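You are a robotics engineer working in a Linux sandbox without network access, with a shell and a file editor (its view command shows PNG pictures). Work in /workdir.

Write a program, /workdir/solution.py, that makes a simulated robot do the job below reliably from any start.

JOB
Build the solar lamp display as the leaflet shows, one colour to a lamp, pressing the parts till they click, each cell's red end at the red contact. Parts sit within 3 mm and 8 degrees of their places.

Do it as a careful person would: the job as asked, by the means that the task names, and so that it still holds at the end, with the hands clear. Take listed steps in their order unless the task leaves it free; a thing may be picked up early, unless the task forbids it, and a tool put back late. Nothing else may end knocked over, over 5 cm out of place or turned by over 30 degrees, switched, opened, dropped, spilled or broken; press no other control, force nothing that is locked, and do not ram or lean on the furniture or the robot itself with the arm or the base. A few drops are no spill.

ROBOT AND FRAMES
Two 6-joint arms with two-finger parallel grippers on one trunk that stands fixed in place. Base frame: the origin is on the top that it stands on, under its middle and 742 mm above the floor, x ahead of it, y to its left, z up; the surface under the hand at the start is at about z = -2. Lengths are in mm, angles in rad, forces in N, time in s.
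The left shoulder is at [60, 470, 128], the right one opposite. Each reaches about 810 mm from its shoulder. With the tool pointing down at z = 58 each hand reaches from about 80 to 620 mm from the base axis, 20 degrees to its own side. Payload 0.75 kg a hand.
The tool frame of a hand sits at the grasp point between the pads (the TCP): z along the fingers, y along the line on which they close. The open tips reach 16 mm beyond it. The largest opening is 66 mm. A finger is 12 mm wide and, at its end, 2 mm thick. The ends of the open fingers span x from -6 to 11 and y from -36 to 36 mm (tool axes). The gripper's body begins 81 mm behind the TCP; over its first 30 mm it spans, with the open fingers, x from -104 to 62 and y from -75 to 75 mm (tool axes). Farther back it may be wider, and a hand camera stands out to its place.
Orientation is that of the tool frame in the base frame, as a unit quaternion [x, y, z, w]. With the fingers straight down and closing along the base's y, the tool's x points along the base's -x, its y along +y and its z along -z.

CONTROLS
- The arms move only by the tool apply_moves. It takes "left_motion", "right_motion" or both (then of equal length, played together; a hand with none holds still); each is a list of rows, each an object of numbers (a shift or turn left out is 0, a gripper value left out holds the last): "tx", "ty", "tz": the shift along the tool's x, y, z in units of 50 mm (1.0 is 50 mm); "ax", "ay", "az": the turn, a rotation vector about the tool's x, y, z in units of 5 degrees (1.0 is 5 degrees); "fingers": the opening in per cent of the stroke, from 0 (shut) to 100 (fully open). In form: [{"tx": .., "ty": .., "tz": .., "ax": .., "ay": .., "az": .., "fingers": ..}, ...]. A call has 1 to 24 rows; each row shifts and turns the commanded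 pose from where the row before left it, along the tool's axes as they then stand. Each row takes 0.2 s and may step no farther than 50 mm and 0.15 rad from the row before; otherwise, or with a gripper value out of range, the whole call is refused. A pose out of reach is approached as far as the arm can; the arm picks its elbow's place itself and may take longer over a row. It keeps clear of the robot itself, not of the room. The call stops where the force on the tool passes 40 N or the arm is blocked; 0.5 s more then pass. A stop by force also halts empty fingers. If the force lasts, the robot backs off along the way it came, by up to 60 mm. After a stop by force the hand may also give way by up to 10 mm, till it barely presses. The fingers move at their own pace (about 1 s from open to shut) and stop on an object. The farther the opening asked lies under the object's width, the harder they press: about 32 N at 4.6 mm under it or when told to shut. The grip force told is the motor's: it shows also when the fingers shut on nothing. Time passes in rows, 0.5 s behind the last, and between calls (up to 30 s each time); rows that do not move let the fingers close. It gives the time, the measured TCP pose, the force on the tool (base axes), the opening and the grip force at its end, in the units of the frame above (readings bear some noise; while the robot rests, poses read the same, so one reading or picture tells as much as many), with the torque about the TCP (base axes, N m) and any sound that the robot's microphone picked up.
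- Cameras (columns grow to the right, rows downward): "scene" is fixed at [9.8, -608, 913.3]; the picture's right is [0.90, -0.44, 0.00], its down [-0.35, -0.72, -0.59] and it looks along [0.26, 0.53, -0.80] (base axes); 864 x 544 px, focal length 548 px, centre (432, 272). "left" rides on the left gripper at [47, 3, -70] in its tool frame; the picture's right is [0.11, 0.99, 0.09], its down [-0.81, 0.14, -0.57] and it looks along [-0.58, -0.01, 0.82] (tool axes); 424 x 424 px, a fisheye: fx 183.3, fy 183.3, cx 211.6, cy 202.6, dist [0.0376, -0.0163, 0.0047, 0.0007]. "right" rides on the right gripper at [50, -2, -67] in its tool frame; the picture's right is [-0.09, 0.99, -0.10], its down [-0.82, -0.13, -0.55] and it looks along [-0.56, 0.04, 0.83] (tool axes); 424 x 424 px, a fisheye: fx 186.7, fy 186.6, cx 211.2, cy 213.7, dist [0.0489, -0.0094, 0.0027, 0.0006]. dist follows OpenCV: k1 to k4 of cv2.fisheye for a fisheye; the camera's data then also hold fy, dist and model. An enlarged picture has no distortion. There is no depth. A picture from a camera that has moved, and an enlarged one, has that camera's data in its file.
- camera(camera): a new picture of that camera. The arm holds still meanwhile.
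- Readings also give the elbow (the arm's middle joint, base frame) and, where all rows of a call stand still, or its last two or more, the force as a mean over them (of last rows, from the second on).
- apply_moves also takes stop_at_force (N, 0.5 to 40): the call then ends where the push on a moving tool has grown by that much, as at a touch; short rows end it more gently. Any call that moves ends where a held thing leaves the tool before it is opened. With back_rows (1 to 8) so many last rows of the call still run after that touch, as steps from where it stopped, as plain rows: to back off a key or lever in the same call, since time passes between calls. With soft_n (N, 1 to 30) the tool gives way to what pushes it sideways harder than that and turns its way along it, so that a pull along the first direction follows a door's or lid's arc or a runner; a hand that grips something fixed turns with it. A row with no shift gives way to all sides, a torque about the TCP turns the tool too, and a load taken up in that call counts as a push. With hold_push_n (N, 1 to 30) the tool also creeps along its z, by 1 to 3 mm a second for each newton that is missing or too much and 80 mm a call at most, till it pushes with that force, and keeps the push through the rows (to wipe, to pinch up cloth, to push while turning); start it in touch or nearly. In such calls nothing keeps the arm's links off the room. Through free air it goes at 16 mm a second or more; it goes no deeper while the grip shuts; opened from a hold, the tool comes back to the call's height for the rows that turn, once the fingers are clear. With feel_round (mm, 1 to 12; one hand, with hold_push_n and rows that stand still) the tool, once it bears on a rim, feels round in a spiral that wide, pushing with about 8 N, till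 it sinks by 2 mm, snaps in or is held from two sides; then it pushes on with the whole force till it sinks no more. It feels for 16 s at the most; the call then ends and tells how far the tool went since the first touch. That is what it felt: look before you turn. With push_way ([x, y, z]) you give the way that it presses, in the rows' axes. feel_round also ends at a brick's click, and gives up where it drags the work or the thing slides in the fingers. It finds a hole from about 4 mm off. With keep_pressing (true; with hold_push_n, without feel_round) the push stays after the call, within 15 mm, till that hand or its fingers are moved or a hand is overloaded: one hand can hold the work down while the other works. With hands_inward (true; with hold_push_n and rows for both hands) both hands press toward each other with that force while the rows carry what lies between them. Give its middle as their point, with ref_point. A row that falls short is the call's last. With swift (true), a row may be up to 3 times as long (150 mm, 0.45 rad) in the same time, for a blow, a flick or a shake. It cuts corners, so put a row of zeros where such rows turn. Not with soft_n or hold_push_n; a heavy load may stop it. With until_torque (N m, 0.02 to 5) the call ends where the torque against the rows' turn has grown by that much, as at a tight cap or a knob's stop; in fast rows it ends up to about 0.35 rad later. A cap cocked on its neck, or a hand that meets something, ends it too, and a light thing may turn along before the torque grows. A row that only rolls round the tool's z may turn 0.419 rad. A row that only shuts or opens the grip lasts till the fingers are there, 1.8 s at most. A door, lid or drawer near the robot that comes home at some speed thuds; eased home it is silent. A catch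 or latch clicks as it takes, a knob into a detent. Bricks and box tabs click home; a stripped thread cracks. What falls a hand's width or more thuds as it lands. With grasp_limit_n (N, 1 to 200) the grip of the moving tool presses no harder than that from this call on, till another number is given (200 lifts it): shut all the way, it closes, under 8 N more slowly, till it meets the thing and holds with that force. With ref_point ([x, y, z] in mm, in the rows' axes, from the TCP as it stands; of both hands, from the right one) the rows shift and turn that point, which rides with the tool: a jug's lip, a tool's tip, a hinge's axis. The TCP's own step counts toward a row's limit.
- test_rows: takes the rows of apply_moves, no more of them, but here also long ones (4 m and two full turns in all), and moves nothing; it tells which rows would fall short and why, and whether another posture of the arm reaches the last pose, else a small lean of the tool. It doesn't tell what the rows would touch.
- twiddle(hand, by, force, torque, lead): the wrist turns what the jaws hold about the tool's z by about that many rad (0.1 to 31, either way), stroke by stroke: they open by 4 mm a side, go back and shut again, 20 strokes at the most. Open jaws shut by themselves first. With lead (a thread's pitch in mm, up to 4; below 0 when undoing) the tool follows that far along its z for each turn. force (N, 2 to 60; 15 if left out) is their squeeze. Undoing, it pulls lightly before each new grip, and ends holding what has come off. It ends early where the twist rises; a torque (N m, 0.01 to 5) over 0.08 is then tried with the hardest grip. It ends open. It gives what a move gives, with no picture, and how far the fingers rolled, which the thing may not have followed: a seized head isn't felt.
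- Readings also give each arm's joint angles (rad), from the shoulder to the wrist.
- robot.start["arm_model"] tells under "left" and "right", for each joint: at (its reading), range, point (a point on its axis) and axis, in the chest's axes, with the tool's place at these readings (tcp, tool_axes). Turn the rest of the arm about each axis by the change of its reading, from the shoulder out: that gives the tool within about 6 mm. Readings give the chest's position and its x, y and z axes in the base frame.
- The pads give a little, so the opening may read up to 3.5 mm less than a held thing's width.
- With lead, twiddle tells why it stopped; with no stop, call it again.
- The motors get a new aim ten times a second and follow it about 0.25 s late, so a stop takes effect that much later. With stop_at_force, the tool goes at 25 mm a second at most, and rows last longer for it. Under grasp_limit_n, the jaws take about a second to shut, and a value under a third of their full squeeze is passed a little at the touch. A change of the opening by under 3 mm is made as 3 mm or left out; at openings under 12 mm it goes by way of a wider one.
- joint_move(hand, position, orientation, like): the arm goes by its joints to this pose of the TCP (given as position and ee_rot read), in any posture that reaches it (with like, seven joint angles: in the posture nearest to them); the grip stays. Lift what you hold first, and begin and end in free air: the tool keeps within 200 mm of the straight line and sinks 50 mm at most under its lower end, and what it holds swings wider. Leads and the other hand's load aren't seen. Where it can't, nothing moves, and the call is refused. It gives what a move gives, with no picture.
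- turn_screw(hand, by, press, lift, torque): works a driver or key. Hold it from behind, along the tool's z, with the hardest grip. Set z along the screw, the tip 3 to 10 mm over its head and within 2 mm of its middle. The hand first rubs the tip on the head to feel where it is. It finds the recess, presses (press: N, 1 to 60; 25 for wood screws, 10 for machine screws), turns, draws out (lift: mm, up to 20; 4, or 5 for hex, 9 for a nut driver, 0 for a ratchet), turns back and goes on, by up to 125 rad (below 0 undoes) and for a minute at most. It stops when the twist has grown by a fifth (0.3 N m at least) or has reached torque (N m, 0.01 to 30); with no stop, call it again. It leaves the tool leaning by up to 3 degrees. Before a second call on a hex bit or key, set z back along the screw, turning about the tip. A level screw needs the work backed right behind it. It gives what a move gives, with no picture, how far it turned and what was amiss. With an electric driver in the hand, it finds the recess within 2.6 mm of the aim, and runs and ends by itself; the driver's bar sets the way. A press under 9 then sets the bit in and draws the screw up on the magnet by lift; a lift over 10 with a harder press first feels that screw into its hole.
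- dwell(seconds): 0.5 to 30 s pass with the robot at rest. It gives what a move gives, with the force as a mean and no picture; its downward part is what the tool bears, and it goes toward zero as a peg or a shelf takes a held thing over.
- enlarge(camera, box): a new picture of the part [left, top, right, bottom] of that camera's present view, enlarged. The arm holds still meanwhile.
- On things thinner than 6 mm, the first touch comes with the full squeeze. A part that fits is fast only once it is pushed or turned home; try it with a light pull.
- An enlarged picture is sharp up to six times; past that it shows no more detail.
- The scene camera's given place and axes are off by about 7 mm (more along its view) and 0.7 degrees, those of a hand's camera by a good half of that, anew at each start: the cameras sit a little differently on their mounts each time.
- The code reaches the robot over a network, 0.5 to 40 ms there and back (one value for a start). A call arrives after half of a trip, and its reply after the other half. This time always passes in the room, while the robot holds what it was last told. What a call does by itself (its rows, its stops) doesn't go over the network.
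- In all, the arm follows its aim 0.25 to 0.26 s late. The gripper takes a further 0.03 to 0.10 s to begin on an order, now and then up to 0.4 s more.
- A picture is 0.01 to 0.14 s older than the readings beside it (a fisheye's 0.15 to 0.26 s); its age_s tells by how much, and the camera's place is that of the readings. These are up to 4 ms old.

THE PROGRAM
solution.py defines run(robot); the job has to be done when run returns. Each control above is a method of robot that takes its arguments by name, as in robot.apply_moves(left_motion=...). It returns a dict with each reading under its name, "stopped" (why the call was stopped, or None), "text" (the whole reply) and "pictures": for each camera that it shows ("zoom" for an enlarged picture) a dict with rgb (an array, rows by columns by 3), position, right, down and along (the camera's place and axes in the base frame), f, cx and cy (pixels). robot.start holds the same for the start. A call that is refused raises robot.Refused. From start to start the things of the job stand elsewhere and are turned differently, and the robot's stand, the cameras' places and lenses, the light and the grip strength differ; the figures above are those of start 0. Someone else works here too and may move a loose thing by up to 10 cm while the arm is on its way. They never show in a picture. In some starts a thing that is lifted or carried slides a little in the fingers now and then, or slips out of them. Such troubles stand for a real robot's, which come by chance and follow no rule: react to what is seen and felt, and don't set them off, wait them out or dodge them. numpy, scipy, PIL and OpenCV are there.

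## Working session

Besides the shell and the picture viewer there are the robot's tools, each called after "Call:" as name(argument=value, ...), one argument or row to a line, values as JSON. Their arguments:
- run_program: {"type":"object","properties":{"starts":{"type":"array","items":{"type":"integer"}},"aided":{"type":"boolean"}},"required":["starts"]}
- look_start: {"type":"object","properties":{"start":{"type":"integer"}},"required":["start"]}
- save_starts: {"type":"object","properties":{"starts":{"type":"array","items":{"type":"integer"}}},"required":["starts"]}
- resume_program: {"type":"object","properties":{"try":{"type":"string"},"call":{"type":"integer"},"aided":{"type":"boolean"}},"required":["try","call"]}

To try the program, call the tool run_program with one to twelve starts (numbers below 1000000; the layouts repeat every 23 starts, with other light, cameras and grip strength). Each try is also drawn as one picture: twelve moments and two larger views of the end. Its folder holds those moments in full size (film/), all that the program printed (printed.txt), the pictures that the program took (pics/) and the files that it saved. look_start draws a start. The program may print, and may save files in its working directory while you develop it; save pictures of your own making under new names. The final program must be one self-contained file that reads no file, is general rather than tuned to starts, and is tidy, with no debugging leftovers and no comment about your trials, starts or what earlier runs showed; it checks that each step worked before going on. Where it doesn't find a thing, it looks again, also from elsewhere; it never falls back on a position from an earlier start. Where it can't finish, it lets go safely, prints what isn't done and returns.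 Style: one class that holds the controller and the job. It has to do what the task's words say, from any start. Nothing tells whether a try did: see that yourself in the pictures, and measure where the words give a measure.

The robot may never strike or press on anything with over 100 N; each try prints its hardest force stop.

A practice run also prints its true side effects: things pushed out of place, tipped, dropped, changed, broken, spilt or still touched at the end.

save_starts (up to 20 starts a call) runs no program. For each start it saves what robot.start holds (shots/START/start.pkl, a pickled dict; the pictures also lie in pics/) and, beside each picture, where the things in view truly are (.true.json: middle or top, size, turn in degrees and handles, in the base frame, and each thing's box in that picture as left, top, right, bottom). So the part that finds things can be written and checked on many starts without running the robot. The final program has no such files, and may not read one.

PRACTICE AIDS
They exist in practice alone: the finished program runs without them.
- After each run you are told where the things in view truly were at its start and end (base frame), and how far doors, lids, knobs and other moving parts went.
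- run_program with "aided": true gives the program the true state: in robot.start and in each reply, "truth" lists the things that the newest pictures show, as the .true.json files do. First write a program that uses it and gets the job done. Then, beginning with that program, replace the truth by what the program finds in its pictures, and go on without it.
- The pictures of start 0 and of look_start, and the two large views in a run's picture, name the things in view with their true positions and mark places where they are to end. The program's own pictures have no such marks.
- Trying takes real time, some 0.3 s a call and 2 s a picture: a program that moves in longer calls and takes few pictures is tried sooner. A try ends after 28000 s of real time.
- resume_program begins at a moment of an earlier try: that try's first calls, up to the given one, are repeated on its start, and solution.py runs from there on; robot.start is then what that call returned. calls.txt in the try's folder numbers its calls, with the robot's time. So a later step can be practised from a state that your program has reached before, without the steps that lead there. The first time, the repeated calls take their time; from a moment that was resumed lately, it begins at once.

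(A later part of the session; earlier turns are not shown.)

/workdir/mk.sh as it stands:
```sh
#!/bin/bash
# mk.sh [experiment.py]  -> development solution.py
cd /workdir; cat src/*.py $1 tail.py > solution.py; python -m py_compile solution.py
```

```bash
cd /workdir && ./mk.sh && cat src/70_handling.py | head -300
```

```text
    # ------------------------------------------------------------ choosing a grip

    def grips(self, part, hold):
        """The tool's poses in the part's frame for a hold, a row of 24 spins for each lean, and their costs."""
        poses = np.array([shift(hold.point * self.scale) @ hold.across @ turn((180 + lean) * DEG * Y)
                          @ shift(hold.reach * Z - TIP) for lean in hold.leans])
        odd = (np.abs(hold.leans) if part.kind == 'cell' else np.array(hold.leans)) - hold.lean
        costs = np.minimum((odd / 25) ** 2, 4 + np.abs(odd) / 25)[:, None] + np.zeros(24)
        if part.kind == 'sign':
            costs[:, np.arange(24) % 12 > 0] = np.inf
        return SPIN_STEPS @ poses[:, None], costs

    def rate_grips(self, arm, part, pose, grips, width, opening, rise):
        """What it costs to come down from this height to each grip and to shut it, with the part at the pose."""
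        sunk = max(self.table - carry(pose, corners_of(part.shape))[:, 2].min(), 0)
        tools = (shift(sunk * Z) @ pose @ grips).reshape(-1, 4, 4)
        roll, balls = np.abs(tools[:, 2, 1]), hand_balls(opening)
        mates = [other for other in self.parts if other.built and length((other.pose - pose)[:2, 3]) < 25]
        costs = np.where((roll < (0.3 if mates else 0.6)) & (tools[:, 2, 2] < 0.6), (4 * roll) ** 2, np.inf)
        for height, hand in ((1, np.vstack([balls, hand_balls(width)])), (rise, balls)):
            left = np.isfinite(costs)
            if left.any():
                costs[left] += self.rate(arm, shift(height * Z) @ tools[left], hand, [part] + mates)[1]
        rolled = np.isfinite(costs) & (roll > 0.3)
        if rolled.any():
            tools[:, :3, 3] += 20 * way_out(tools)
            costs[rolled] += 0.1 * self.rate(arm, tools[rolled], balls, [part])[1]
        return costs.reshape(grips.shape[:-2])

    def plan(self, part, start, spot, known, arms=None, holds=None):
        """The best arm and grip to take the part from a pose to a spot on the table or, with none, to its seat."""
        goal, rise = (self.stand.pose @ part.seat, part.depth + 25) if spot is None else (spot, LIFT)
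        holds = [(hold, margin) for hold in holds or part.holds for margin in hold.margins
                 if hold.final or spot is not None]
        best = Record(cost=np.inf, taker=None)
        for (hold, margin), arm in itertools.product(holds, arms or self.arms):
            width = hold.width * self.scale
            extra = hold.cost + 1.5 * (margin < 16) + 3 * max(width + 5 - WIDEST, 0)
            if extra >= best.cost or margin < 16 and width > 40:
                continue
            (grips, costs), opening = self.grips(part, hold), min(width + margin, WIDEST)
            hover = max(LIFT, top_of(part.shape, start) - carry(start, hold.point * self.scale)[2] + 20)

            def rated(pose, height):
                key = (id(hold), margin, arm.name, pose.tobytes())
                if key not in known:
                    known[key] = self.rate_grips(arm, part, pose, grips, width, opening, height)
                return known[key]

            costs = extra + costs + rated(start, hover)
            if costs.min() < best.cost:
                costs += np.min([np.roll(rated(goal, rise), spin, 1) for spin in range(0, 24, 24 // part.folds)], 0)
            if costs.min() < best.cost:
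                best = Record(cost=costs.min(), arm=arm, grip=grips.reshape(-1, 4, 4)[costs.argmin()],
                              width=width, opening=opening, hover=hover, run_up=hold.run_up, spot=spot, taker=None)
        return best

    def free_spots(self, part, tilts):
        """Poses in which the part could be put down at these tilts, on the clearest patches of the table."""
        places = np.array(list(itertools.product(range(120, 561, 20), range(-440, 441, 20), [self.table])))
        room = np.min([distance_to(hull, places + 10 * Z) for hull in self.obstacles(None, [part])[1:]], 0)
        room -= length(corners_of(part.shape) - middle_of(part.shape)).max()
        worth = np.minimum(room, 70) - 0.15 * length(places - (250, 0, 0))
        worth[room < min(15, room.max())] = -np.inf
        spots = []
        for _ in range(5):
            if np.isfinite(worth.max()):
                place = places[worth.argmax()]
                worth[length(places - place) < 150] = -np.inf
                spots += [resting(part, tilt, angle * DEG, place) for tilt in tilts
                          for angle in range(0, 360, 30 if tilt % 180 or part.folds < 24 else 360)]
        return spots

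    def offer(self, part, pose, known, giver):
        """The plan by which one hand takes the part so as to pass it on to the other."""
        taker = self.other(giver)
        first = self.plan(part, pose, pose, known, [giver], OFFERS if part.kind == 'sign' else None)
        second = self.plan(part, self.stand.pose @ part.seat, None, known, [taker])
        first.cost, first.taker = DETOUR + first.cost / 4 + min(second.cost, 4 * DETOUR), taker
        return first

    def choose(self, part, pose):
        """The plan for a part at this pose: straight to its seat, or first to the other hand or to a better spot."""
        known = {}
        best = self.plan(part, pose, None, known)
        if part.kind == 'sign' or overturned(part, pose):
            best = cheapest(best, *(self.offer(part, pose, known, giver) for giver in self.arms))
        holds = part.holds + scant_holds(part.kind, part.colour)
        for spot in self.free_spots(part, part.rests) if best.cost > DETOUR else ():
            first = self.plan(part, pose, spot, known, holds=holds if best.cost > 4 * DETOUR else None)
            first.cost += DETOUR
            if first.cost < best.cost:
                first.cost += min(self.plan(part, spot, None, known).cost, 50)
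                best = cheapest(best, first)
        return best

    # ------------------------------------------------------------ taking and carrying a part

    def close_up(self, arm, part, pose, margin):
        points = carry(pose, corners_of(part.shape))
        return self.picture(arm, points + margin * unit(points - points.mean(0)))

    def lose(self, part, pose, trouble):
        part.pose, part.last = None, carry(pose, middle_of(part.shape))
        raise RuntimeError('the %s %s' % (part.name, trouble))

    def lift(self, arm, height):
        """Raises the hand straight up, as far towards this height as the arm reaches."""
        poses = np.array([shift(share * height * Z) @ self.tool(arm) for share in (1, 0.8, 0.6, 0.4)])
        return self.slide(arm, poses[np.argmax(np.isfinite(strain(postures_for(arm.shoulder, poses))))], 8)

    def leave(self, arm):
        """Draws the open fingers back and raises them."""
        self.slide(arm, self.tool(arm) @ shift(-12 * Z), 6)
        self.lift(arm, LIFT - 10)

    def check_hold(self, arm):
        """Makes sure that the fingers still have their load between them."""
        part, width = arm.load, arm.plan.width
        if not max(width - 5, 1) < self.gap(arm) < width + 3:
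            pose, arm.load = self.tool(arm) @ inverse(arm.grip), None
            self.grip(arm, arm.plan.opening)
            self.leave(arm)
            self.lose(part, pose, 'is not in the fingers')

    def identify(self, part, view, spread):
        """Fits the part near its pose, a tube also end for end. Gives None if the view shows something else."""
        found = self.match(part, [view], part.pose, spread)
        if part.kind == 'tube':
            flip = turn_about(part.shape.solids[0].corners.mean(0), np.pi * X)
            flipped = self.match(part, [view], found.pose @ flip, spread)
            LOG('  flipped', round(flipped.merit, 2), round(found.merit, 2))  #D
            found = flipped if flipped.merit > found.merit + 0.08 else found
        if overturned(part, found.pose):
            found = self.match(part, [view], respun(part, view, found, span=90).pose, spread)
        KEEP('pick', view=view, part=part.name, pose=found.pose)  #D
        LOG('  see', round(found.score, 2), round(found.merit, 2), found.pivot, (found.pose - part.pose)[:3, 3], turn_of(found.pose @ inverse(part.pose)) / DEG)  #D
        for other in self.parts:
            if other.kind == part.kind != 'cell' and other is not part and not other.built:
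                fellow = self.match(other, [view], found.pose, spread, 200, [part])
                if fellow.merit > found.merit - 0.1: LOG('  WRONG?', other.name, round(fellow.merit, 2), round(found.merit, 2))  #D
                if fellow.merit > max(found.merit + 0.15, 0.45):
                    other.pose = fellow.pose
                    return None
        return found if found.score > (0.33 if found.merit > 0.19 else 0.7) else None

    def pick(self, part, plan):
        """Looks at the part twice on the way down to it, takes it and lifts it."""
        arm, views, expected, back = plan.arm, [], part.pose @ plan.grip, shift(-plan.run_up * Z)
        self.grip(arm, plan.opening)
        self.travel(arm, postures_for(arm.shoulder, shift(plan.hover * Z) @ expected @ back))
        for spread in (leeway(2 * DEG, 3), leeway(1 * DEG, 1.5)):
            views.insert(0, self.close_up(arm, part, part.pose, 15))
            found = self.identify(part, views[0], spread)
            if found is None:
                self.lift(arm, LIFT * (len(views) - 1))
                self.lose(part, part.pose, 'is not where it was')
            part.pose = self.match(part, views, found.pose, leeway(1 * DEG, 1.5), 50).pose
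            if overturned(part, part.pose):
                spin = heading(inverse(part.pose) @ expected[:, 1]) - heading(plan.grip[:, 1])
                plan.grip = turn(spin * Z) @ plan.grip
            goal = part.pose @ plan.grip
            if length((goal - expected) @ (0, 0, -50, 1)) > 14:
                self.lift(arm, LIFT * (len(views) - 1))
                raise RuntimeError('the %s lies a little differently' % part.name)
            if len(views) == 1:
                clear = 0 if plan.run_up else min(top_of(part.shape, part.pose) - carry(goal, TIP)[2] + 6, LIFT)
                self.settle(arm, shift(clear * way_out(goal)) @ goal @ back, TIP, 0.5 + (plan.opening - plan.width) / 20)
        self.slide(arm, goal, 6)
        LOG('  down', carry(self.tool(arm), TIP) - carry(goal, TIP))  #D
        if 1.8 < length(carry(self.tool(arm), TIP) - carry(goal, TIP)) < 5:
            self.rebase(arm, postures_for(arm.shoulder, goal), 0.7)
            self.slide(arm, shift(3 * Z) @ goal)
            self.slide(arm, goal)
        if length(carry(self.tool(arm), TIP) - carry(goal, TIP)) > 4:
            self.leave(arm)
            raise RuntimeError('the fingers did not get round the %s' % part.name)
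        giver = self.other(arm)
        before = self.tool(giver)
        self.grip(arm, 0)
        dragged = self.tool(giver) @ inverse(before) if giver.load else np.eye(4)
        if giver.load: LOG('  dragged', carry(dragged, goal[:3, 3]) - goal[:3, 3], turn_of(dragged) / DEG)  #D
        grip = inverse(dragged @ part.pose) @ self.tool(arm)
        arm.grip = grip @ shift((inverse(grip) @ plan.grip)[1, 3] * Y)
        arm.load, arm.plan, part.pose, part.snapped = part, plan, None, False
        LOG('  gap', self.gap(arm), round(plan.width, 1), self.reading[arm.name + '_grasp_force'], carry(self.tool(arm), TIP) - carry(goal, TIP))  #D
        self.check_hold(arm)
        if giver.load:
            self.grip(giver, giver.plan.opening)
            giver.load = None
            self.slide(giver, self.tool(giver) @ shift(-50 * Z))
        if not self.lift(arm, max(LIFT, part.depth + 15)):
            raise RuntimeError('the %s did not come up' % part.name)
        self.check_hold(arm)

    def bring(self, arm, goal, rise, aside=False):
        """Carries the load to this height over the goal. Gives the spin with which it is to arrive.

        With aside, a load that would hide the goal from the camera stops short of it.
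        """
        part = arm.load
        spins = SPIN_STEPS[::24 // part.folds]
        costs = self.rate_grips(arm, part, goal, spins @ arm.grip, arm.plan.width, arm.plan.opening, rise)
        costs += 0.1 * length(postures_for(arm.shoulder, goal @ spins @ arm.grip) - self.posture(arm))
        if not np.isfinite(costs.min()):
            raise RuntimeError('the %s cannot get there in this grip' % part.name)
        tool = shift(rise * Z) @ goal @ spins[costs.argmin()] @ arm.grip
        steep = unit((tool @ arm.mount)[:3, 3] - carry(tool, TIP))[2]
        step = aside * np.clip(110 * (steep - 0.62), 0, 45) * unit(-tool[:3, 0] * (1, 1, 0))
        postures, rates = self.rate(arm, np.array([shift(share * step) @ tool for share in (1, 0.5, 0)]),
                                    self.balls(arm, 10))
        self.travel(arm, postures[np.argmin(np.minimum(rates, (9, 9, 3)) + (0, 1, 2))])
        return spins[costs.argmin()]

    def view_load(self, arm):
        """Measures how the part lies in the hand."""
        self.rest()
        self.check_hold(arm)
        part, tool = arm.load, self.tool(arm)
        held = tool @ inverse(arm.grip)
        view = self.close_up(arm, part, held, 10)
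        fits = [fit(part.shape, [view], held, leeway(np.array([1.5, 3 * wide, 1.5]) * DEG,
                                                     (2 * wide, 0.6, 2 * wide), tool), (), 600 * wide)
                for wide in (1, 3)]
        found = fits[int(fits[1].score > fits[0].score + 0.06)]
        found = retilted(part, view, found, tool) if part.kind == 'sign' else respun(part, view, found)
        KEEP('held', view=view, part=part.name, pose=found.pose)  #D
        LOG('  held', round(found.score, 2), (found.pivot - carry(held, middle_of(part.shape))) @ tool[:3, :3], turn_of(found.pose @ inverse(held)) @ tool[:3, :3] / DEG)  #D
        if found.score < 0.3:
            raise RuntimeError('the %s is not seen well in the hand' % part.name)
        arm.grip = inverse(found.pose) @ tool
        if length(turn_of(found.pose @ inverse(held))) > 6 * DEG:
            raise RuntimeError('the %s has slid in the fingers' % part.name)

    def release(self, arm):
        """Takes the push off the arm and opens the fingers."""
        posture = self.posture(arm)
        self.drive(arm, [posture - arm.offsets + lead(posture, 0)])
        self.grip(arm, arm.plan.opening)
        arm.load.pose, arm.load = self.tool(arm) @ inverse(arm.grip), None

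    def put_down(self, arm, spot=None):
        """Sets the load on the table, at the given spot or at the one that suits its grip best."""
        if spot is None:
            spins = SPIN_STEPS[::24 // arm.load.folds] @ arm.grip
            for tilts, drop in ((arm.load.rests, 0), (arm.load.tilts, 0), (arm.load.tilts, 8), (arm.load.tilts, 25)):
                spots = shift(drop * Z) @ self.free_spots(arm.load, tilts)
                costs = [self.rate_grips(arm, arm.load, each, spins, arm.plan.width, arm.plan.opening, 30).min()
                         for each in spots]
                spot = spots[np.argmin(costs)]
                if np.isfinite(min(costs)):
                    break
        spot = spot @ self.bring(arm, spot, 30)
        with contextlib.suppress(RuntimeError):
            self.view_load(arm)
        if arm.load:
            self.settle(arm, shift(10 * Z) @ spot @ arm.grip, TIP, 3)
            self.slide(arm, shift(-3 * Z) @ spot @ arm.grip, 3)
            self.release(arm)
            self.leave(arm)

    def pass_on(self, giver):
        """Holds the load out, low over the table if there is room, and lets the other hand take it.

        The sign is held upright; a head or a lid on edge, so that the other hand gets at its top.
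        """
        part, taker, best = giver.load, giver.plan.taker, Record(cost=np.inf)
        tilts, spins = (0,), (0,)
        if part.kind in DISCS:
            tilts, spins = (60, 90), np.array([-35, 0, 35, 145, 180, 215]) * DEG - heading(giver.grip[:, 1])
        poses = np.array([shift(height * Z) @ spot @ turn(spin * Z) for height, spot, spin
                          in itertools.product((15, 140, 290), self.free_spots(part, tilts), spins)])
        stations, costs = self.rate(giver, poses @ giver.grip, self.balls(giver, 14))
        costs += poses[:, 2, 3] / 100 + self.rate(giver, poses @ giver.grip @ shift(-50 * Z), hand_balls(40))[1]

        def takeover(pose):
            direct = self.plan(part, pose, None, {}, [taker])
            return direct if direct.cost < 3 * DETOUR else cheapest(direct, self.offer(part, pose, {}, taker))

        try:
            for index in np.argsort(costs)[:300]:
                if costs[index] < best.cost:
                    giver.station = stations[index]
                    plan = takeover(poses[index])
                    cost = costs[index] + plan.cost + 2 * DETOUR * bool(plan.taker)
                    best = cheapest(best, Record(cost=cost, station=giver.station))
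            if not np.isfinite(best.cost):
                raise RuntimeError('there is no room to hand the %s over' % part.name)
            self.travel(giver, best.station)
            self.view_load(giver)
            giver.station, part.pose = self.posture(giver), self.tool(giver) @ inverse(giver.grip)
            plan = takeover(part.pose)
            LOG('  pass', round(best.cost, 1), round(plan.cost, 1), part.pose[:3, 3], round(heading(part.pose[:, 0]) / DEG), plan.cost < np.inf and round(np.arctan2(plan.grip[2, 0], -plan.grip[2, 2]) / DEG))  #D
            if not np.isfinite(plan.cost):
                raise RuntimeError('the %s hand cannot take the %s over' % (taker.name, part.name))
            self.pick(part, plan)
            taker.station = self.posture(taker)
            self.park(giver)
        finally:
```

```bash
cd /workdir && cat src/70_handling.py | tail -n +301; cat tail.py sm.py lg.sh
```

```text
            giver.station = taker.station = part.pose = None

    # ------------------------------------------------------------ seating a part

    def display(self, colours=COLOURS):
        """The shape of the stand with what is built of these lamps."""
        return union(self.stand.shape, *(moved(part.shape, part.seat) for part in self.parts
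                                         if part.built and part.colour in colours))

    def follow_stand(self, arm):
        """Finds the stand again from high above, in case it has been moved."""
        earlier = []
        for _ in range(3):
            self.face(carry(self.stand.pose, STAND_TOP * Z), 430, 25 * DEG, [arm], earlier)
            view, pose = self.picture(arm), self.stand.pose
            for spread in (leeway(np.array([0.3, 0.3, 10]) * DEG, (45, 45, 2)), leeway(0.5 * DEG, 4)):
                found = fit(self.display(), [view], pose, spread, guesses=12000)
                pose = found.pose
            LOG('  follow stand', round(found.score, 2), (pose - self.stand.pose)[:3, 3])  #D
            if found.score > 0.4:
                self.stand.pose = level(pose, self.table)
                for part in self.parts:
                    part.pose = self.stand.pose @ part.seat if part.built else part.pose
                return

    def view_seat(self, arm):
        """Gives the load's seat as this hand sees it: by the whole stand, then by the seat itself unless hidden."""
        part = arm.load
        screens = moved_solids(part.shape, self.tool(arm) @ inverse(arm.grip))
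        mouth = carry(part.seat, middle_of(part.shape)) * (1, 1, 0) + (part.seat[2, 3] + part.depth) * Z
        view = self.picture(arm)
        whole = fit(self.display(), [view], self.stand.pose, leeway(0.7 * DEG, 2.5), screens, 1500)
        KEEP('whole', view=view, part=part.name, pose=whole.pose)  #D
        view = self.picture(arm, carry(whole.pose, mouth + 38 * np.vstack([spokes(8), 0.3 * Z, -Z])))
        lamp = self.display([part.colour])
        near = length(lamp.points - mouth) < 50
        lamp.points, lamp.vectors, lamp.crease = lamp.points[near], lamp.vectors[near], lamp.crease[near]
        close = fit(lamp, [view], whole.pose, leeway(0.2 * DEG, 1.2), screens)
        KEEP('local', view=view, part=part.name, pose=close.pose, shape=lamp, held=self.tool(arm) @ inverse(arm.grip))  #D
        LOG('  seat', round(whole.score, 2), round(close.score, 2), close.count, carry(whole.pose, mouth) - carry(self.stand.pose, mouth), turn_of(whole.pose @ inverse(self.stand.pose)) / DEG, carry(close.pose, mouth) - carry(whole.pose, mouth))  #D
        close = close if close.count > 12 else whole
        if whole.score < 0.35 or close.score < 0.25:
            self.follow_stand(arm)
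            raise RuntimeError('the seat of the %s was not seen' % part.name)
        return close.pose @ part.seat

    def press(self, arm, goal, most, slack, least=0):
        """Takes the tool down to the goal, pressing harder and harder where it sticks, up to the most force.

        It ends at a click once the least force is reached, or with the tool no more than the slack above the goal.
        Tells whether it ended so.
        """
        for force in range(0, most + 1, 6):
            bend = bending(link_frames(arm.shoulder, self.posture(arm)), carry(self.tool(arm), TIP), -force * Z)
            free = self.slide(arm, goal, 4, bend=bend)
            height = (carry(self.tool(arm), TIP) - carry(goal, TIP))[2]
            LOG('  press', force, self.snap, self.reading[arm.name + '_force'], carry(self.tool(arm), TIP) - carry(goal, TIP))  #D
            if self.snap and force >= least or height < slack:
                return True
            if not free or self.reading[arm.name + '_force'][2] > 30:
                break
        return False

    def push_home(self, arm, part, seat):
        """Presses a part right down in its seat with the fingertips: across a cell, inside the rim of a lens."""
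        LOG('  push home')  #D
        crown = np.r_[carry(seat, middle_of(part.shape))[:2], seat[2, 3] + part.crown * self.scale]
        clear = top_of(part.shape, seat) + 8
        self.lift(arm, max(clear + 8 - carry(self.tool(arm), TIP)[2], 0))
        self.grip(arm, 32 * self.scale * (part.kind == 'lens'))
        tools = self.tool(arm) @ SPIN_STEPS[[0, 6, -6] if part.kind == 'cell' else [0]]
        corners = [TIP - 5 * np.clip(5 * tool[2, 0], -1, 1) * X for tool in tools]
        touches = np.array([shift(crown - carry(tool, corner)) @ tool for tool, corner in zip(tools, corners)])
        mates = [other for other in self.parts if other.colour == part.colour]
        postures, costs = self.rate(arm, touches, hand_balls(self.gap(arm)), mates)
        costs[length(postures - self.posture(arm)) > 2.2] = np.inf
        best = np.argmin(costs + 4 * (np.arange(len(costs)) == 0))
        LOG('  push', costs)  #D
        self.settle(arm, shift((clear - crown[2]) * Z) @ touches[best], corners[best], 1.2)
        self.press(arm, touches[best], 36, -7, 12)

    def insert(self, arm):
        """Lines the load up over its seat, lowers it, presses it till it clicks and lets go."""
        part = arm.load
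        spin = self.bring(arm, self.stand.pose @ part.seat, part.depth + 22, True)
        tolerance = 0.6 if part.kind == 'sign' else 1.1
        nose = middle_of(part.shape) * (part.kind == 'cell')

        def tool_at(height):
            return shift(height * Z) @ seat @ spin @ arm.grip

        def offset():
            return carry(self.tool(arm) @ inverse(arm.grip), nose) - carry(seat, nose)

        for _ in range(2):
            self.view_load(arm)
            seat = self.view_seat(arm)
            aside = length(offset()[:2])
            if aside > tolerance or offset()[2] > part.depth + 12:
                self.settle(arm, tool_at(part.depth + 8), carry(inverse(arm.grip), nose), tolerance)
            if aside > 12 and part.kind != 'cell':
                break
        LOG('  hover', offset() - part.depth * Z)  #D
        self.snap = False
        entered = part.kind == 'head' or self.press(arm, tool_at(part.depth - 7), 6, 3.5)
        if entered and not self.snap:
            self.press(arm, tool_at(0), 12 if part.kind in ('cell', 'sign') else 48, -2.5)
        proud = offset()[2]
        if not self.snap and proud > {'cell': 6, 'sign': 12}.get(part.kind, 3):
            self.lift(arm, part.depth + 15 - proud)
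            raise RuntimeError('the %s did not go into its seat' % part.name)
        if not self.snap and part.kind == 'cell':
            self.lift(arm, 1.5)
        self.release(arm)
        if part.kind == 'cell': self.leave(arm); self.close_up(arm, part, seat, 40); CELL(self, 'released %s' % self.snap)  #D
        if part.kind == 'cell' or not self.snap and part.kind != 'sign':
            self.push_home(arm, part, seat)
        part.snapped = self.snap or part.kind == 'sign'
        self.leave(arm)
        self.grip(arm, arm.plan.opening)
        if part.kind == 'sign' and proud > 2.5:
            self.lose(part, seat, 'may not be all the way down')
        self.inspect(arm, part, seat)

    def inspect(self, arm, part, seat):
        """Looks whether the part is at its seat. It is built if it has clicked and is seen to be home."""
        view = self.close_up(arm, part, seat, 15)
        fits = [self.match(part, [view], shift(rise * Z) @ seat, leeway(2 * DEG, (1.5, 1.5, 1.5 + rise)))
                for rise in (0, part.depth / 3)]
        found = respun(part, view, fits[int(fits[1].score > fits[0].score + 0.1)], self.scenery([part]))
        miss = found.pivot - carry(seat, middle_of(part.shape))
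        KEEP('after', view=view, part=part.name, pose=found.pose)  #D
        LOG('  after', round(found.score, 2), miss, turn_of(found.pose @ inverse(seat)) / DEG)  #D
        if part.kind in ('cell', 'lid'): self.picture(arm); CELL(self, 'after ' + part.kind)  #D
        if found.score < 0.35:
            self.lose(part, seat, 'is not seen at its seat')
        part.built = (part.snapped and length(miss) < (3.5 if part.kind == 'sign' else 8)
                      and length(turn_of(found.pose @ inverse(seat))) < 8 * DEG)
        part.pose = self.stand.pose @ part.seat if part.built else found.pose

    # ------------------------------------------------------------ the job

    def relocate(self, part):
        """Looks for a part that is missing: at its seat if it was last there, near its last place, then all over."""
        seat, earlier = self.stand.pose @ part.seat, []
        middle, across = carry(seat, middle_of(part.shape)), self.stand.pose[:3, 1]
        while part.pose is None and part.last is not None and length(part.last - middle) < 90 and len(earlier) < 2:
            arm = self.face(middle, 200, 45 * DEG, self.arms, earlier, across * np.sign(across[0]))
            with contextlib.suppress(RuntimeError):
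                self.inspect(arm, part, seat)
        if part.last is not None and self.rack and length(part.last - self.rack.pose[:3, 3]) < 150:
            self.find_rack()
        self.find([part], part.last)
        if part.pose is None:
            raise LookupError('the %s was not found' % part.name)

    def fetch(self, part):
        """Takes the part up; of the cells, the one that is easiest to take."""
        alike = [other for other in self.parts if other is part
                 or other.kind == part.kind == 'cell' and not other.built and other.pose is not None]
        plan, other = min(((self.choose(part, other.pose), other) for other in alike), key=lambda each: each[0].cost)
        part.pose, other.pose = other.pose, part.pose
        LOG(part.name, 'cost', round(plan.cost, 1), *((plan.arm.name, 'lean', round(np.arctan2(plan.grip[2, 0], -plan.grip[2, 2]) / DEG), 'open', round(plan.opening), 'RELAY %s' % plan.spot[:3, 3] if plan.spot is not None else '') if plan.cost < np.inf else ()))  #D
        if not np.isfinite(plan.cost):
            self.lose(part, part.pose, 'cannot be taken as it seems to lie')
        self.pick(part, plan)

    def build(self, part):
        """Works on the part till it is home. After each mishap it goes on from what it then finds."""
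        mishaps = 0
        for arm in self.arms:
            arm.failures = []
        for _ in range(40):
            arm = next((arm for arm in self.arms if arm.load), None)
            try:
                if arm and mishaps:
                    self.ask('dwell', seconds=1.5)
                    self.check_hold(arm)
                if arm and arm.plan.taker and mishaps < 7:
                    self.pass_on(arm)
                elif arm and mishaps >= 7:
                    self.put_down(arm)
                    part.pose, part.last = None, self.tool(arm)[:3, 3]
                elif arm and arm.plan.spot is not None:
                    self.put_down(arm, None if mishaps else arm.plan.spot)
                elif arm:
                    self.insert(arm)
                elif part.pose is None:
                    self.relocate(part)
                else:
                    mishaps = 0
                    self.fetch(part)
            except self.troubles as trouble:
                self.note(trouble)
                mishaps += 1
            if part.built:
                TRUE(self, part); STATE(self, part.name)  #D
                return
        raise LookupError('the %s could not be seated' % part.name)

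    def withdraw(self):
        """Puts down what the hands still hold and takes them clear of the display."""
        for arm in self.arms:
            for _ in range(3):
                with contextlib.suppress(LookupError, *self.troubles):
                    if arm.load:
                        self.put_down(arm)
                    self.park(arm)

    def persist(self, step):
        """Gives a step three tries."""
        for _ in range(2):
            try:
                return step()
            except self.troubles as trouble:
                self.note(trouble)
        return step()

    def survey(self):
        if self.surveyed: return  #D
        for step in (self.calibrate, self.read_leaflet, self.find_rack):
            self.persist(step)
        self.list_parts()
        self.find(self.parts)
        self.surveyed = True
        STATE(self, 'surveyed')  #D

    def work(self):
        try:
            self.survey()
            for part in self.parts:
                if part.built: continue  #D
                self.build(part)
        except (LookupError, *self.troubles) as trouble:
            print('Stopping: %s.' % trouble)
            LOG('STOPPING', traceback.format_exc())  #D
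        self.withdraw()
        missing = [part.name for part in self.parts if not part.built] if self.parts else ['the whole display']
        print('Not done: %s.' % ', '.join(missing) if missing else 'The display is built.')


import pickle, time, traceback, os
np.set_printoptions(precision=1, suppress=True, linewidth=170, legacy='1.25')
_log = open('log.txt', 'w'); _keep = [open('keep00.pkl', 'wb')]; _states = open('states.pkl', 'wb'); _B = []
def LOG(*a):
    print('%6.1f #%d' % (_B[0].reading['t'], _B[0].calls) if _B else '', *a, file=_log, flush=True)
def _slim(v):
    if isinstance(v, Record) and hasattr(v, 'rgb'):
        return Record(**{**vars(v), 'edges': None, 'colours': None, 'fingers': None})
    if isinstance(v, list): return [_slim(x) for x in v]
    return v
def KEEP(tag, **k):
    if _keep[-1].tell() > 30e6: _keep.append(open('keep%02d.pkl' % len(_keep), 'wb'))
    pickle.dump((tag, _B[0].calls, {n: _slim(v) for n, v in k.items()}), _keep[-1]); _keep[-1].flush()
def STATE(b, note):
    LOG('STATE', note); S = pickle.loads(pickle.dumps({k: v for k, v in vars(b).items() if k not in ('robot', 'reading', 'troubles') and not callable(v)}))
    for t in S['parts'] + [S['stand'], S['rack'], S['leaflet']]:
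        if t: t.shape = None
    for a in S['arms']: a.camera.rgb = None
    S['last_reading'] = {k: v for k, v in b.reading.items() if k.startswith(('left', 'right'))}
    pickle.dump(('state', b.calls, dict(note=note, state=S)), _states); _states.flush()
def TRUE(b, part):
    name = {'cell': 'rechargeable cell', 'sign': 'price sign'}.get(part.kind, '%s lamp %s' % (part.colour, part.kind))
    T = getattr(b, 'truth', []); S = [t for t in T if 'stand' in t['name']]
    if S: b.true_stand = S[0]
    if not hasattr(b, 'true_stand'): return
    S = b.true_stand; W = shift([*S['centre'][:2], S['foot_top_z'][0]]) @ turn(S['yaw'] * DEG * Z); k = S['size'][0] / 360 / b.scale
    R = [(carry(inverse(W), t['centre']) - k * carry(part.seat, middle_of(part.shape)), round(wrap(t['yaw'] - S['yaw'], 360)), t['tilt']) for t in T if t['name'] == name]
    if R and (part.kind != 'cell' or min(length(r[0]) for r in R) < 60): LOG('  TRUE', part.name, *min(R, key=lambda r: length(r[0])))
def CELL(b, note):
    T = getattr(b, 'truth', []); H = [t for n, t in getattr(b, 'seen', {}).items() if 'head' in n]
    LOG('  CELL', note, [(h['name'][:3], np.subtract(c['centre'], h['centre']) - 9.5 * b.scale * Z) for c in T if 'cell' in c['name'] for h in H if length(np.subtract(c['centre'], h['centre'])) < 25])
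_ask = LampBuilder.ask
def _counted(self, control, **k):
    self.calls += 1
    r = _ask(self, control, **k)
    extra = [l for l in r['text'].split('\n') if l.strip() and not l.startswith(('left_', 'right_', 'chest', 't:', 'truth', 'heard: snap', 'stops so far', 'left joints', 'right joints'))]
    if extra and control not in ('enlarge', 'camera'): LOG('   says:', ' | '.join(extra)[:300])
    if 'truth' in r and r['truth']:
        self.truth = r['truth']; seen = vars(self).setdefault('seen', {}); busy = [p for p in self.parts if not p.built][:1]
        for t in self.truth:
            if 'stand' in t['name']: self.true_stand = t
            n = t['name'].replace(' lamp ', ' ')
            if 'cell' in n: continue
            if n in seen and length(np.subtract(t['centre'], seen[n]['centre'])) > 1.9 and not (busy and busy[0].name == n and (busy[0].pose is None or busy[0].snapped)): LOG('   MOVED', n, seen[n]['centre'], t['centre'], t['tilt']); seen[n] = t
            if n not in seen or (busy and busy[0].name == n): seen[n] = t
    return r
LampBuilder.ask = _counted; LampBuilder.calls = 0
def run(robot):
    if 'RESUME' in globals():
        import base64, zlib
        b = LampBuilder.__new__(LampBuilder); vars(b).update(pickle.loads(zlib.decompress(base64.b64decode(RESUME)))); b.robot = robot; b.reading = robot.start; b.resumed = True
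        old = b.parts; b.parts = []; b.list_parts()
        b.thorough = True; b.troubles = (RuntimeError, ValueError, cv2.error, robot.Refused)
        for a in b.arms: a.station = None; a.failures = []
        for o, p in zip(old, b.parts):
            for key in ('pose', 'built'): setattr(p, key, getattr(o, key))
            for a in b.arms:
                if a.load is o: a.load = p
        b.stand.shape = moved(stand_shape(), np.eye(4), b.scale)
        if b.rack: b.rack.shape = moved(rack_shape(), np.eye(4), b.scale)
        b.leaflet.shape = moved(leaflet_shape(), np.eye(4), b.leaflet.size)
    else: b = LampBuilder(robot); b.resumed = False
    _B[:] = [b]; t0 = time.time(); c0 = time.process_time()
    try: exp(b) if 'exp' in globals() else b.work()
    except BaseException: LOG(traceback.format_exc()); raise
    finally: LOG('real', round(time.time() - t0), 'cpu', round(time.process_time() - c0))
# sm.py runprefix : one-screen summary per run
import sys,glob,re
def count(k,m=2):
    N[k]=N.get(k,0)+1; return N[k]<=m
for d in sorted(glob.glob('/workdir/runs/%s*'%sys.argv[1])):
    L=open(d+'/log.txt').read().split('\n'); print('==',d.split('/')[-1],L[-2]); out=[]; last=''; N={}
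    for l in L:
        w=l.split()
        if len(w)<3: continue
        if 'surveyed' in l: out.append('surveyed %s %s\n'%(w[0],w[1]))
        elif ' cost ' in l and count(w[2]+w[3],4): out.append('%s %s%s c%s %s%s'%(w[1],w[2][0],w[3],w[5],w[6][0]+w[8] if len(w)>8 else '',' RELAY' if 'RELAY' in l else ''))
        elif w[2]=='press': last='p%s%s'%(w[3],'' if w[4]=='True' else '!')
        elif w[2:4]==['push','home']: out.append(last+' PUSH')
        elif w[2]=='after': out.append(last+' a'+w[3]+';')
        elif w[2]=='TRUE':
            v=[float(x) for x in re.search(r'\[(.*)\]',l).group(1).split()]
            if max(map(abs,v))>1.9 or (w[4] in('head','cell','lid','sign') and min(abs(int(w[-2])),abs(180-abs(int(w[-2]))) if w[4] in('lid','sign') else 99)>3) or (int(w[-1])>3 and w[4]!='cell'): out.append('\n  '+l+'\n')
        elif w[2] in('TROUBLE','STOPPED','STOPPING','MOVED','follow','says:','WRONG','DROP','TIGHT') and count(re.sub(r'[-\d.]+','',' '.join(w[2:]))[:45]): out.append('\n  '+' '.join(w[1:])[:130]+'\n')
    print(re.sub(r'\n *\n','\n',' '.join(out)))
#!/bin/bash
# lg.sh RUN FROMCALL TOCALL [exclude regex]
awk -v a=$2 -v z=$3 '{n=substr($2,2)+0} n>=a && n<=z' /workdir/runs/$1/log.txt | grep -v -E "says: stops so far: [0-9]+, the hardest at [0-9]+ N$|${4:-rivals}" | cut -c1-${W:-140}
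```

Call:
run_program(
  starts=[14,37,17,40,38,35],
  aided=true,
)

```text
start 14: the program ran to its end; ended at 1703 s after 1169 calls; force stops 0; side effects: none; picture: runs/050_start14/film.png
truly, at the start (base frame, mm): lamp display stand middle [306.0, -47.0, 24.0], turned -7.0 degrees; price sign middle [401.0, 202.0, 50.0], turned 12.0 degrees; black lamp spike middle [534.0, 239.0, 3.0], turned -122.0 degrees; black lamp tube middle [439.0, 256.0, 56.0], turned -49.0 degrees; black lamp lens middle [418.0, -169.0, 24.0], turned 22.0 degrees; black lamp head middle [437.0, -458.0, 9.0], turned 32.0 degrees; rechargeable cell middle [326.0, 385.0, 9.0], turned 77.0 degrees; black lamp lid middle [108.0, -188.0, 5.0], turned -3.0 degrees; white lamp spike middle [221.0, 132.0, 3.0], turned -179.0 degrees; white lamp tube middle [276.0, 262.0, 12.0], turned -131.0 degrees; white lamp lens middle [324.0, -595.0, 24.0], turned -163.0 degrees; white lamp head middle [318.0, -331.0, 9.0], turned -171.0 degrees; rechargeable cell middle [337.0, 252.0, 9.0], turned 68.0 degrees; white lamp lid middle [523.0, -490.0, 5.0], turned -112.0 degrees; orange lamp spike middle [338.0, 188.0, 12.0], turned 165.0 degrees; orange lamp tube middle [607.0, 142.0, 5.0], turned 82.0 degrees
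truly, at the end (base frame, mm): lamp display stand middle [306.0, -47.0, 24.0], turned -7.0 degrees; price sign middle [451.0, -63.0, 72.0], turned -6.0 degrees; black lamp tube middle [172.0, -31.0, 117.0], turned -64.0 degrees; black lamp lens middle [172.0, -31.0, 187.0], turned 52.0 degrees; black lamp head middle [172.0, -31.0, 227.0], turned -7.0 degrees; rechargeable cell middle [365.0, -54.0, 198.0], turned -8.0 degrees; black lamp lid middle [172.0, -31.0, 238.0], turned 173.0 degrees; white lamp tube middle [268.0, -42.0, 107.0], turned 67.0 degrees; white lamp lens middle [268.0, -42.0, 168.0], turned -141.0 degrees; white lamp head middle [268.0, -42.0, 207.0], turned -7.0 degrees; rechargeable cell middle [172.0, -31.0, 237.0], turned -7.0 degrees; white lamp lid middle [268.0, -42.0, 218.0], turned 173.0 degrees; orange lamp spike middle [365.0, -54.0, 45.0], turned 79.0 degrees; orange lamp tube middle [365.0, -54.0, 97.0], turned 86.0 degrees; orange lamp lens middle [365.0, -54.0, 148.0], turned 90.0 degrees; orange lamp head middle [365.0, -54.0, 188.0], turned -7.0 degrees
Trying again: the white spike did not come up.
Trying again: the white spike is not in the fingers.
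Trying again: the black spike is not seen well in the hand.
Trying again: the black spike is not seen well in the hand.
Trying again: the black spike is not seen well in the hand.
Trying again: the black spike is not seen well in the hand.
Trying again: the black spike is not seen well in the hand.
Trying again: the black spike is not seen well in the hand.
Trying again: the black spike is not seen well in the hand.
Trying again: the white tube has slid in the fingers.
Trying again: the orange lens is not where it was.
Trying again: the price sign did not go into its seat.
Trying again: the price sign did not go into its seat.
Trying again: the price sign did not go into its seat.
The display is built.

start 37: the program ran to its end; ended at 2146 s after 1461 calls; force stops 0; side effects: none; picture: runs/050_start37/film.png
truly, at the start (base frame, mm): lamp display stand middle [306.0, -47.0, 24.0], turned -7.0 degrees; price sign middle [401.0, 202.0, 50.0], turned 12.0 degrees; black lamp spike middle [534.0, 239.0, 3.0], turned -122.0 degrees; black lamp tube middle [439.0, 256.0, 56.0], turned -49.0 degrees; black lamp lens middle [418.0, -169.0, 24.0], turned 22.0 degrees; black lamp head middle [437.0, -458.0, 9.0], turned 32.0 degrees; rechargeable cell middle [326.0, 385.0, 9.0], turned 77.0 degrees; black lamp lid middle [108.0, -188.0, 5.0], turned -3.0 degrees; white lamp spike middle [221.0, 132.0, 3.0], turned -179.0 degrees; white lamp tube middle [276.0, 262.0, 12.0], turned -131.0 degrees; white lamp lens middle [324.0, -595.0, 24.0], turned -163.0 degrees; white lamp head middle [318.0, -331.0, 9.0], turned -171.0 degrees; rechargeable cell middle [337.0, 252.0, 9.0], turned 68.0 degrees; white lamp lid middle [523.0, -490.0,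 5.0], turned -112.0 degrees; orange lamp spike middle [338.0, 188.0, 12.0], turned 165.0 degrees; orange lamp tube middle [607.0, 142.0, 5.0], turned 82.0 degrees
truly, at the end (base frame, mm): lamp display stand middle [306.0, -47.0, 24.0], turned -7.0 degrees; price sign middle [451.0, -63.0, 72.0], turned -7.0 degrees; black lamp tube middle [172.0, -31.0, 117.0], turned -39.0 degrees; black lamp lens middle [172.0, -31.0, 187.0], turned 30.0 degrees; black lamp head middle [172.0, -31.0, 227.0], turned -6.0 degrees; black lamp lid middle [172.0, -31.0, 238.0], turned 173.0 degrees; white lamp spike middle [268.0, -42.0, 45.0], turned -175.0 degrees; white lamp tube middle [268.0, -42.0, 107.0], turned 37.0 degrees; white lamp lens middle [268.0, -42.0, 168.0], turned -139.0 degrees; white lamp head middle [268.0, -42.0, 207.0], turned -7.0 degrees; white lamp lid middle [268.0, -42.0, 218.0], turned -7.0 degrees; orange lamp spike middle [365.0, -54.0, 45.0], turned 79.0 degrees; orange lamp tube middle [365.0, -54.0, 97.0], turned 83.0 degrees; orange lamp lens middle [365.0, -54.0, 148.0], turned -154.0 degrees; orange lamp head middle [365.0, -54.0, 188.0], turned -7.0 degrees; orange lamp lid middle [365.0, -54.0, 199.0], turned -7.0 degrees
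Trying again: the white lid is not where it was.
Trying again: the white lid has slid in the fingers.
Trying again: the price sign did not go into its seat.
Trying again: the price sign did not go into its seat.
Trying again: the price sign did not go into its seat.
Trying again: the price sign did not go into its seat.
Trying again: the price sign did not go into its seat.
Trying again: the price sign did not go into its seat.
Trying again: the price sign did not go into its seat.
Trying again: the price sign did not go into its seat.
Trying again: the price sign did not go into its seat.
Trying again: the price sign did not go into its seat.
Trying again: the price sign did not go into its seat.
Trying again: the price sign did not go into its seat.
Trying again: the price sign did not go into its seat.
Trying again: the price sign did not go into its seat.
Trying again: the left arm was stopped on its way.
Trying again: the price sign is not in the fingers.
Trying again: the price sign has slid in the fingers.
The display is built.

start 17: the program ran to its end; ended at 1480 s after 1037 calls; force stops 0; side effects: none; picture: runs/050_start17/film.png
truly, at the start (base frame, mm): lamp display stand middle [230.0, 123.0, 26.0], turned 151.0 degrees; price sign middle [325.0, 333.0, 50.0], turned 0.0 degrees; black lamp spike middle [460.0, 223.0, 7.0], turned 111.0 degrees; black lamp tube middle [353.0, 363.0, 55.0], turned -89.0 degrees; black lamp lens middle [149.0, -323.0, 26.0], turned 155.0 degrees; black lamp head middle [239.0, -318.0, 12.0], turned 114.0 degrees; rechargeable cell middle [382.0, 558.0, 4.0], turned 128.0 degrees; black lamp lid middle [409.0, -31.0, 9.0], turned 90.0 degrees; white lamp spike middle [261.0, 387.0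, 15.0], turned -32.0 degrees; white lamp tube middle [244.0, 336.0, 16.0], turned 65.0 degrees; white lamp lens middle [172.0, -34.0, 26.0], turned -8.0 degrees; white lamp head middle [378.0, -136.0, 12.0], turned -35.0 degrees; rechargeable cell middle [242.0, 448.0, 12.0], turned 88.0 degrees; white lamp lid middle [429.0, -440.0, 9.0], turned -131.0 degrees; orange lamp spike middle [241.0, 527.0, 15.0], turned 39.0 degrees; orange lamp tube middle [428.0, 313.0, 8.0], turned -81.0 degrees
truly, at the end (base frame, mm): lamp display stand middle [230.0, 123.0, 26.0], turned 151.0 degrees; price sign middle [113.0, 186.0, 69.0], turned -29.0 degrees; black lamp spike middle [338.0, 65.0, 45.0], turned 65.0 degrees; black lamp tube middle [338.0, 65.0, 110.0], turned -101.0 degrees; black lamp lens middle [338.0, 65.0, 174.0], turned 52.0 degrees; black lamp head middle [338.0, 65.0, 210.0], turned 152.0 degrees; black lamp lid middle [338.0, 65.0, 220.0], turned -28.0 degrees; white lamp tube middle [260.0, 107.0, 101.0], turned 41.0 degrees; white lamp lens middle [260.0, 107.0, 156.0], turned 2.0 degrees; white lamp head middle [260.0, 107.0, 193.0], turned 152.0 degrees; white lamp lid middle [260.0, 107.0, 203.0], turned 151.0 degrees; orange lamp spike middle [182.0, 149.0, 45.0], turned 25.0 degrees; orange lamp tube middle [182.0, 149.0, 92.0], turned 30.0 degrees; orange lamp lens middle [182.0, 149.0, 139.0], turned 57.0 degrees; orange lamp head middle [182.0, 149.0, 175.0], turned 152.0 degrees; orange lamp lid middle [182.0, 149.0, 185.0], turned 152.0 degrees
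Trying again: the white head has slid in the fingers.
Trying again: the black head is not where it was.
Trying again: the fingers did not get round the black lid.
The display is built.

start 40: the program ran to its end; ended at 1445 s after 993 calls; force stops 0; side effects: none; picture: runs/050_start40/film.png
truly, at the start (base frame, mm): lamp display stand middle [230.0, 123.0, 26.0], turned 151.0 degrees; price sign middle [325.0, 333.0, 50.0], turned 0.0 degrees; black lamp spike middle [460.0, 223.0, 7.0], turned 111.0 degrees; black lamp tube middle [353.0, 363.0, 55.0], turned -89.0 degrees; black lamp lens middle [149.0, -323.0, 26.0], turned 155.0 degrees; black lamp head middle [239.0, -318.0, 12.0], turned 114.0 degrees; rechargeable cell middle [382.0, 558.0, 4.0], turned 128.0 degrees; black lamp lid middle [409.0, -31.0, 9.0], turned 90.0 degrees; white lamp spike middle [261.0, 387.0, 15.0], turned -32.0 degrees; white lamp tube middle [244.0, 336.0, 16.0], turned 65.0 degrees; white lamp lens middle [172.0, -34.0, 26.0], turned -8.0 degrees; white lamp head middle [378.0, -136.0, 12.0], turned -35.0 degrees; rechargeable cell middle [242.0, 448.0, 12.0], turned 88.0 degrees; white lamp lid middle [429.0, -440.0, 9.0], turned -131.0 degrees; orange lamp spike middle [241.0, 527.0, 15.0], turned 39.0 degrees; orange lamp tube middle [428.0, 313.0, 8.0], turned -81.0 degrees
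truly, at the end (base frame, mm): lamp display stand middle [230.0, 123.0, 26.0], turned 151.0 degrees; price sign middle [114.0, 187.0, 69.0], turned -29.0 degrees; black lamp tube middle [338.0, 65.0, 110.0], turned -104.0 degrees; black lamp lens middle [338.0, 65.0, 174.0], turned -87.0 degrees; black lamp head middle [338.0, 65.0, 210.0], turned 151.0 degrees; black lamp lid middle [338.0, 65.0, 220.0], turned -29.0 degrees; white lamp tube middle [260.0, 107.0, 101.0], turned 30.0 degrees; white lamp lens middle [260.0, 107.0, 156.0], turned 10.0 degrees; white lamp head middle [260.0, 107.0, 193.0], turned 151.0 degrees; white lamp lid middle [260.0, 107.0, 203.0], turned 151.0 degrees; orange lamp spike middle [182.0, 149.0, 45.0], turned 28.0 degrees; orange lamp tube middle [182.0, 149.0, 92.0], turned -157.0 degrees; orange lamp lens middle [182.0, 149.0, 139.0], turned 108.0 degrees; orange lamp head middle [182.0, 149.0, 175.0], turned 152.0 degrees; orange lamp lid middle [182.0, 149.0, 185.0], turned 152.0 degrees; lamp parts rack middle [308.0, 425.0, 27.0], turned -92.0 degrees
Trying again: the orange tube is not where it was.
The display is built.

start 38: the program ran to its end; ended at 1530 s after 1038 calls; force stops 0; side effects: none; picture: runs/050_start38/film.png
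truly, at the start (base frame, mm): lamp display stand middle [306.0, 144.0, 25.0], turned -84.0 degrees; price sign middle [347.0, 380.0, 50.0], turned 3.0 degrees; black lamp spike middle [195.0, 534.0, 5.0], turned -133.0 degrees; black lamp tube middle [384.0, 439.0, 55.0], turned -51.0 degrees; black lamp lens middle [375.0, -222.0, 25.0], turned 77.0 degrees; black lamp head middle [345.0, -107.0, 10.0], turned -94.0 degrees; rechargeable cell middle [111.0, 629.0, 2.0], turned -42.0 degrees; black lamp lid middle [190.0, -121.0, 7.0], turned -22.0 degrees; white lamp spike middle [162.0, 168.0, 5.0], turned -130.0 degrees; white lamp tube middle [39.0, 325.0, 7.0], turned 167.0 degrees; white lamp lens middle [450.0, 4.0, 25.0], turned 157.0 degrees; white lamp head middle [568.0, -245.0, 10.0], turned 110.0 degrees; rechargeable cell middle [187.0, 375.0, 2.0], turned 149.0 degrees; white lamp lid middle [162.0, 25.0, 7.0], turned 105.0 degrees; orange lamp spike middle [419.0, 612.0, 5.0], turned 69.0 degrees; orange lamp tube middle [421.0, 227.0, 7.0], turned -2.0 degrees
truly, at the end (base frame, mm): lamp display stand middle [306.0, 144.0, 25.0], turned -84.0 degrees; price sign middle [320.0, 6.0, 70.0], turned 96.0 degrees; black lamp tube middle [292.0, 271.0, 113.0], turned -85.0 degrees; black lamp lens middle [292.0, 271.0, 179.0], turned 111.0 degrees; black lamp head middle [292.0, 271.0, 217.0], turned -84.0 degrees; black lamp lid middle [292.0, 271.0, 227.0], turned 96.0 degrees; white lamp tube middle [302.0, 179.0, 103.0], turned -129.0 degrees; white lamp lens middle [302.0, 179.0, 161.0], turned 149.0 degrees; white lamp head middle [302.0, 179.0, 198.0], turned -84.0 degrees; white lamp lid middle [302.0, 179.0, 209.0], turned 96.0 degrees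; orange lamp spike middle [311.0, 88.0, 45.0], turned -11.0 degrees; orange lamp tube middle [311.0, 88.0, 94.0], turned -144.0 degrees; orange lamp lens middle [311.0, 88.0, 142.0], turned 21.0 degrees; orange lamp head middle [311.0, 88.0, 180.0], turned -85.0 degrees; orange lamp lid middle [311.0, 88.0, 190.0], turned -84.0 degrees; lamp parts rack middle [320.0, 474.0, 26.0], turned -87.0 degrees
Trying again: the black spike has slid in the fingers.
Trying again: the black lens is not where it was.
Trying again: the price sign did not go into its seat.
The display is built.

start 35: the program ran to its end; ended at 1357 s after 966 calls; force stops 0; side effects: none; picture: runs/050_start35/film.png
truly, at the start (base frame, mm): lamp display stand middle [251.0, -114.0, 28.0], turned -85.0 degrees; price sign middle [418.0, 169.0, 51.0], turned -1.0 degrees; black lamp spike middle [325.0, 203.0, 16.0], turned -49.0 degrees; black lamp tube middle [439.0, 234.0, 56.0], turned -175.0 degrees; black lamp lens middle [497.0, -362.0, 28.0], turned 90.0 degrees; black lamp head middle [296.0, -525.0, 13.0], turned -93.0 degrees; rechargeable cell middle [92.0, 320.0, 6.0], turned -166.0 degrees; black lamp lid middle [500.0, -523.0, 10.0], turned 10.0 degrees; white lamp spike middle [538.0, 87.0, 9.0], turned 25.0 degrees; white lamp tube middle [326.0, 164.0, 18.0], turned -32.0 degrees; white lamp lens middle [420.0, -362.0, 28.0], turned -140.0 degrees; white lamp head middle [391.0, -477.0, 13.0], turned -153.0 degrees; rechargeable cell middle [99.0, 194.0, 6.0], turned 103.0 degrees; white lamp lid middle [497.0, -116.0, 10.0], turned 38.0 degrees; orange lamp spike middle [476.0, 151.0, 15.0], turned -91.0 degrees; orange lamp tube middle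 [456.0, 59.0, 10.0], turned 124.0 degrees
truly, at the end (base frame, mm): lamp display stand middle [251.0, -114.0, 28.0], turned -85.0 degrees; price sign middle [262.0, -246.0, 71.0], turned -85.0 degrees; black lamp tube middle [241.0, 8.0, 112.0], turned 157.0 degrees; black lamp lens middle [241.0, 8.0, 176.0], turned 102.0 degrees; black lamp head middle [241.0, 8.0, 212.0], turned -86.0 degrees; rechargeable cell middle [255.0, -168.0, 186.0], turned -85.0 degrees; black lamp lid middle [241.0, 8.0, 222.0], turned -86.0 degrees; white lamp spike middle [248.0, -80.0, 47.0], turned 145.0 degrees; white lamp tube middle [248.0, -80.0, 103.0], turned 65.0 degrees; white lamp lens middle [248.0, -80.0, 158.0], turned -87.0 degrees; white lamp head middle [248.0, -80.0, 194.0], turned -86.0 degrees; rechargeable cell middle [241.0, 8.0, 221.0], turned -85.0 degrees; white lamp lid middle [248.0, -80.0, 204.0], turned 94.0 degrees; orange lamp spike middle [255.0, -168.0, 47.0], turned 151.0 degrees; orange lamp tube middle [255.0, -168.0, 94.0], turned -173.0 degrees; orange lamp lens middle [255.0, -168.0, 140.0], turned 71.0 degrees
The display is built.
```

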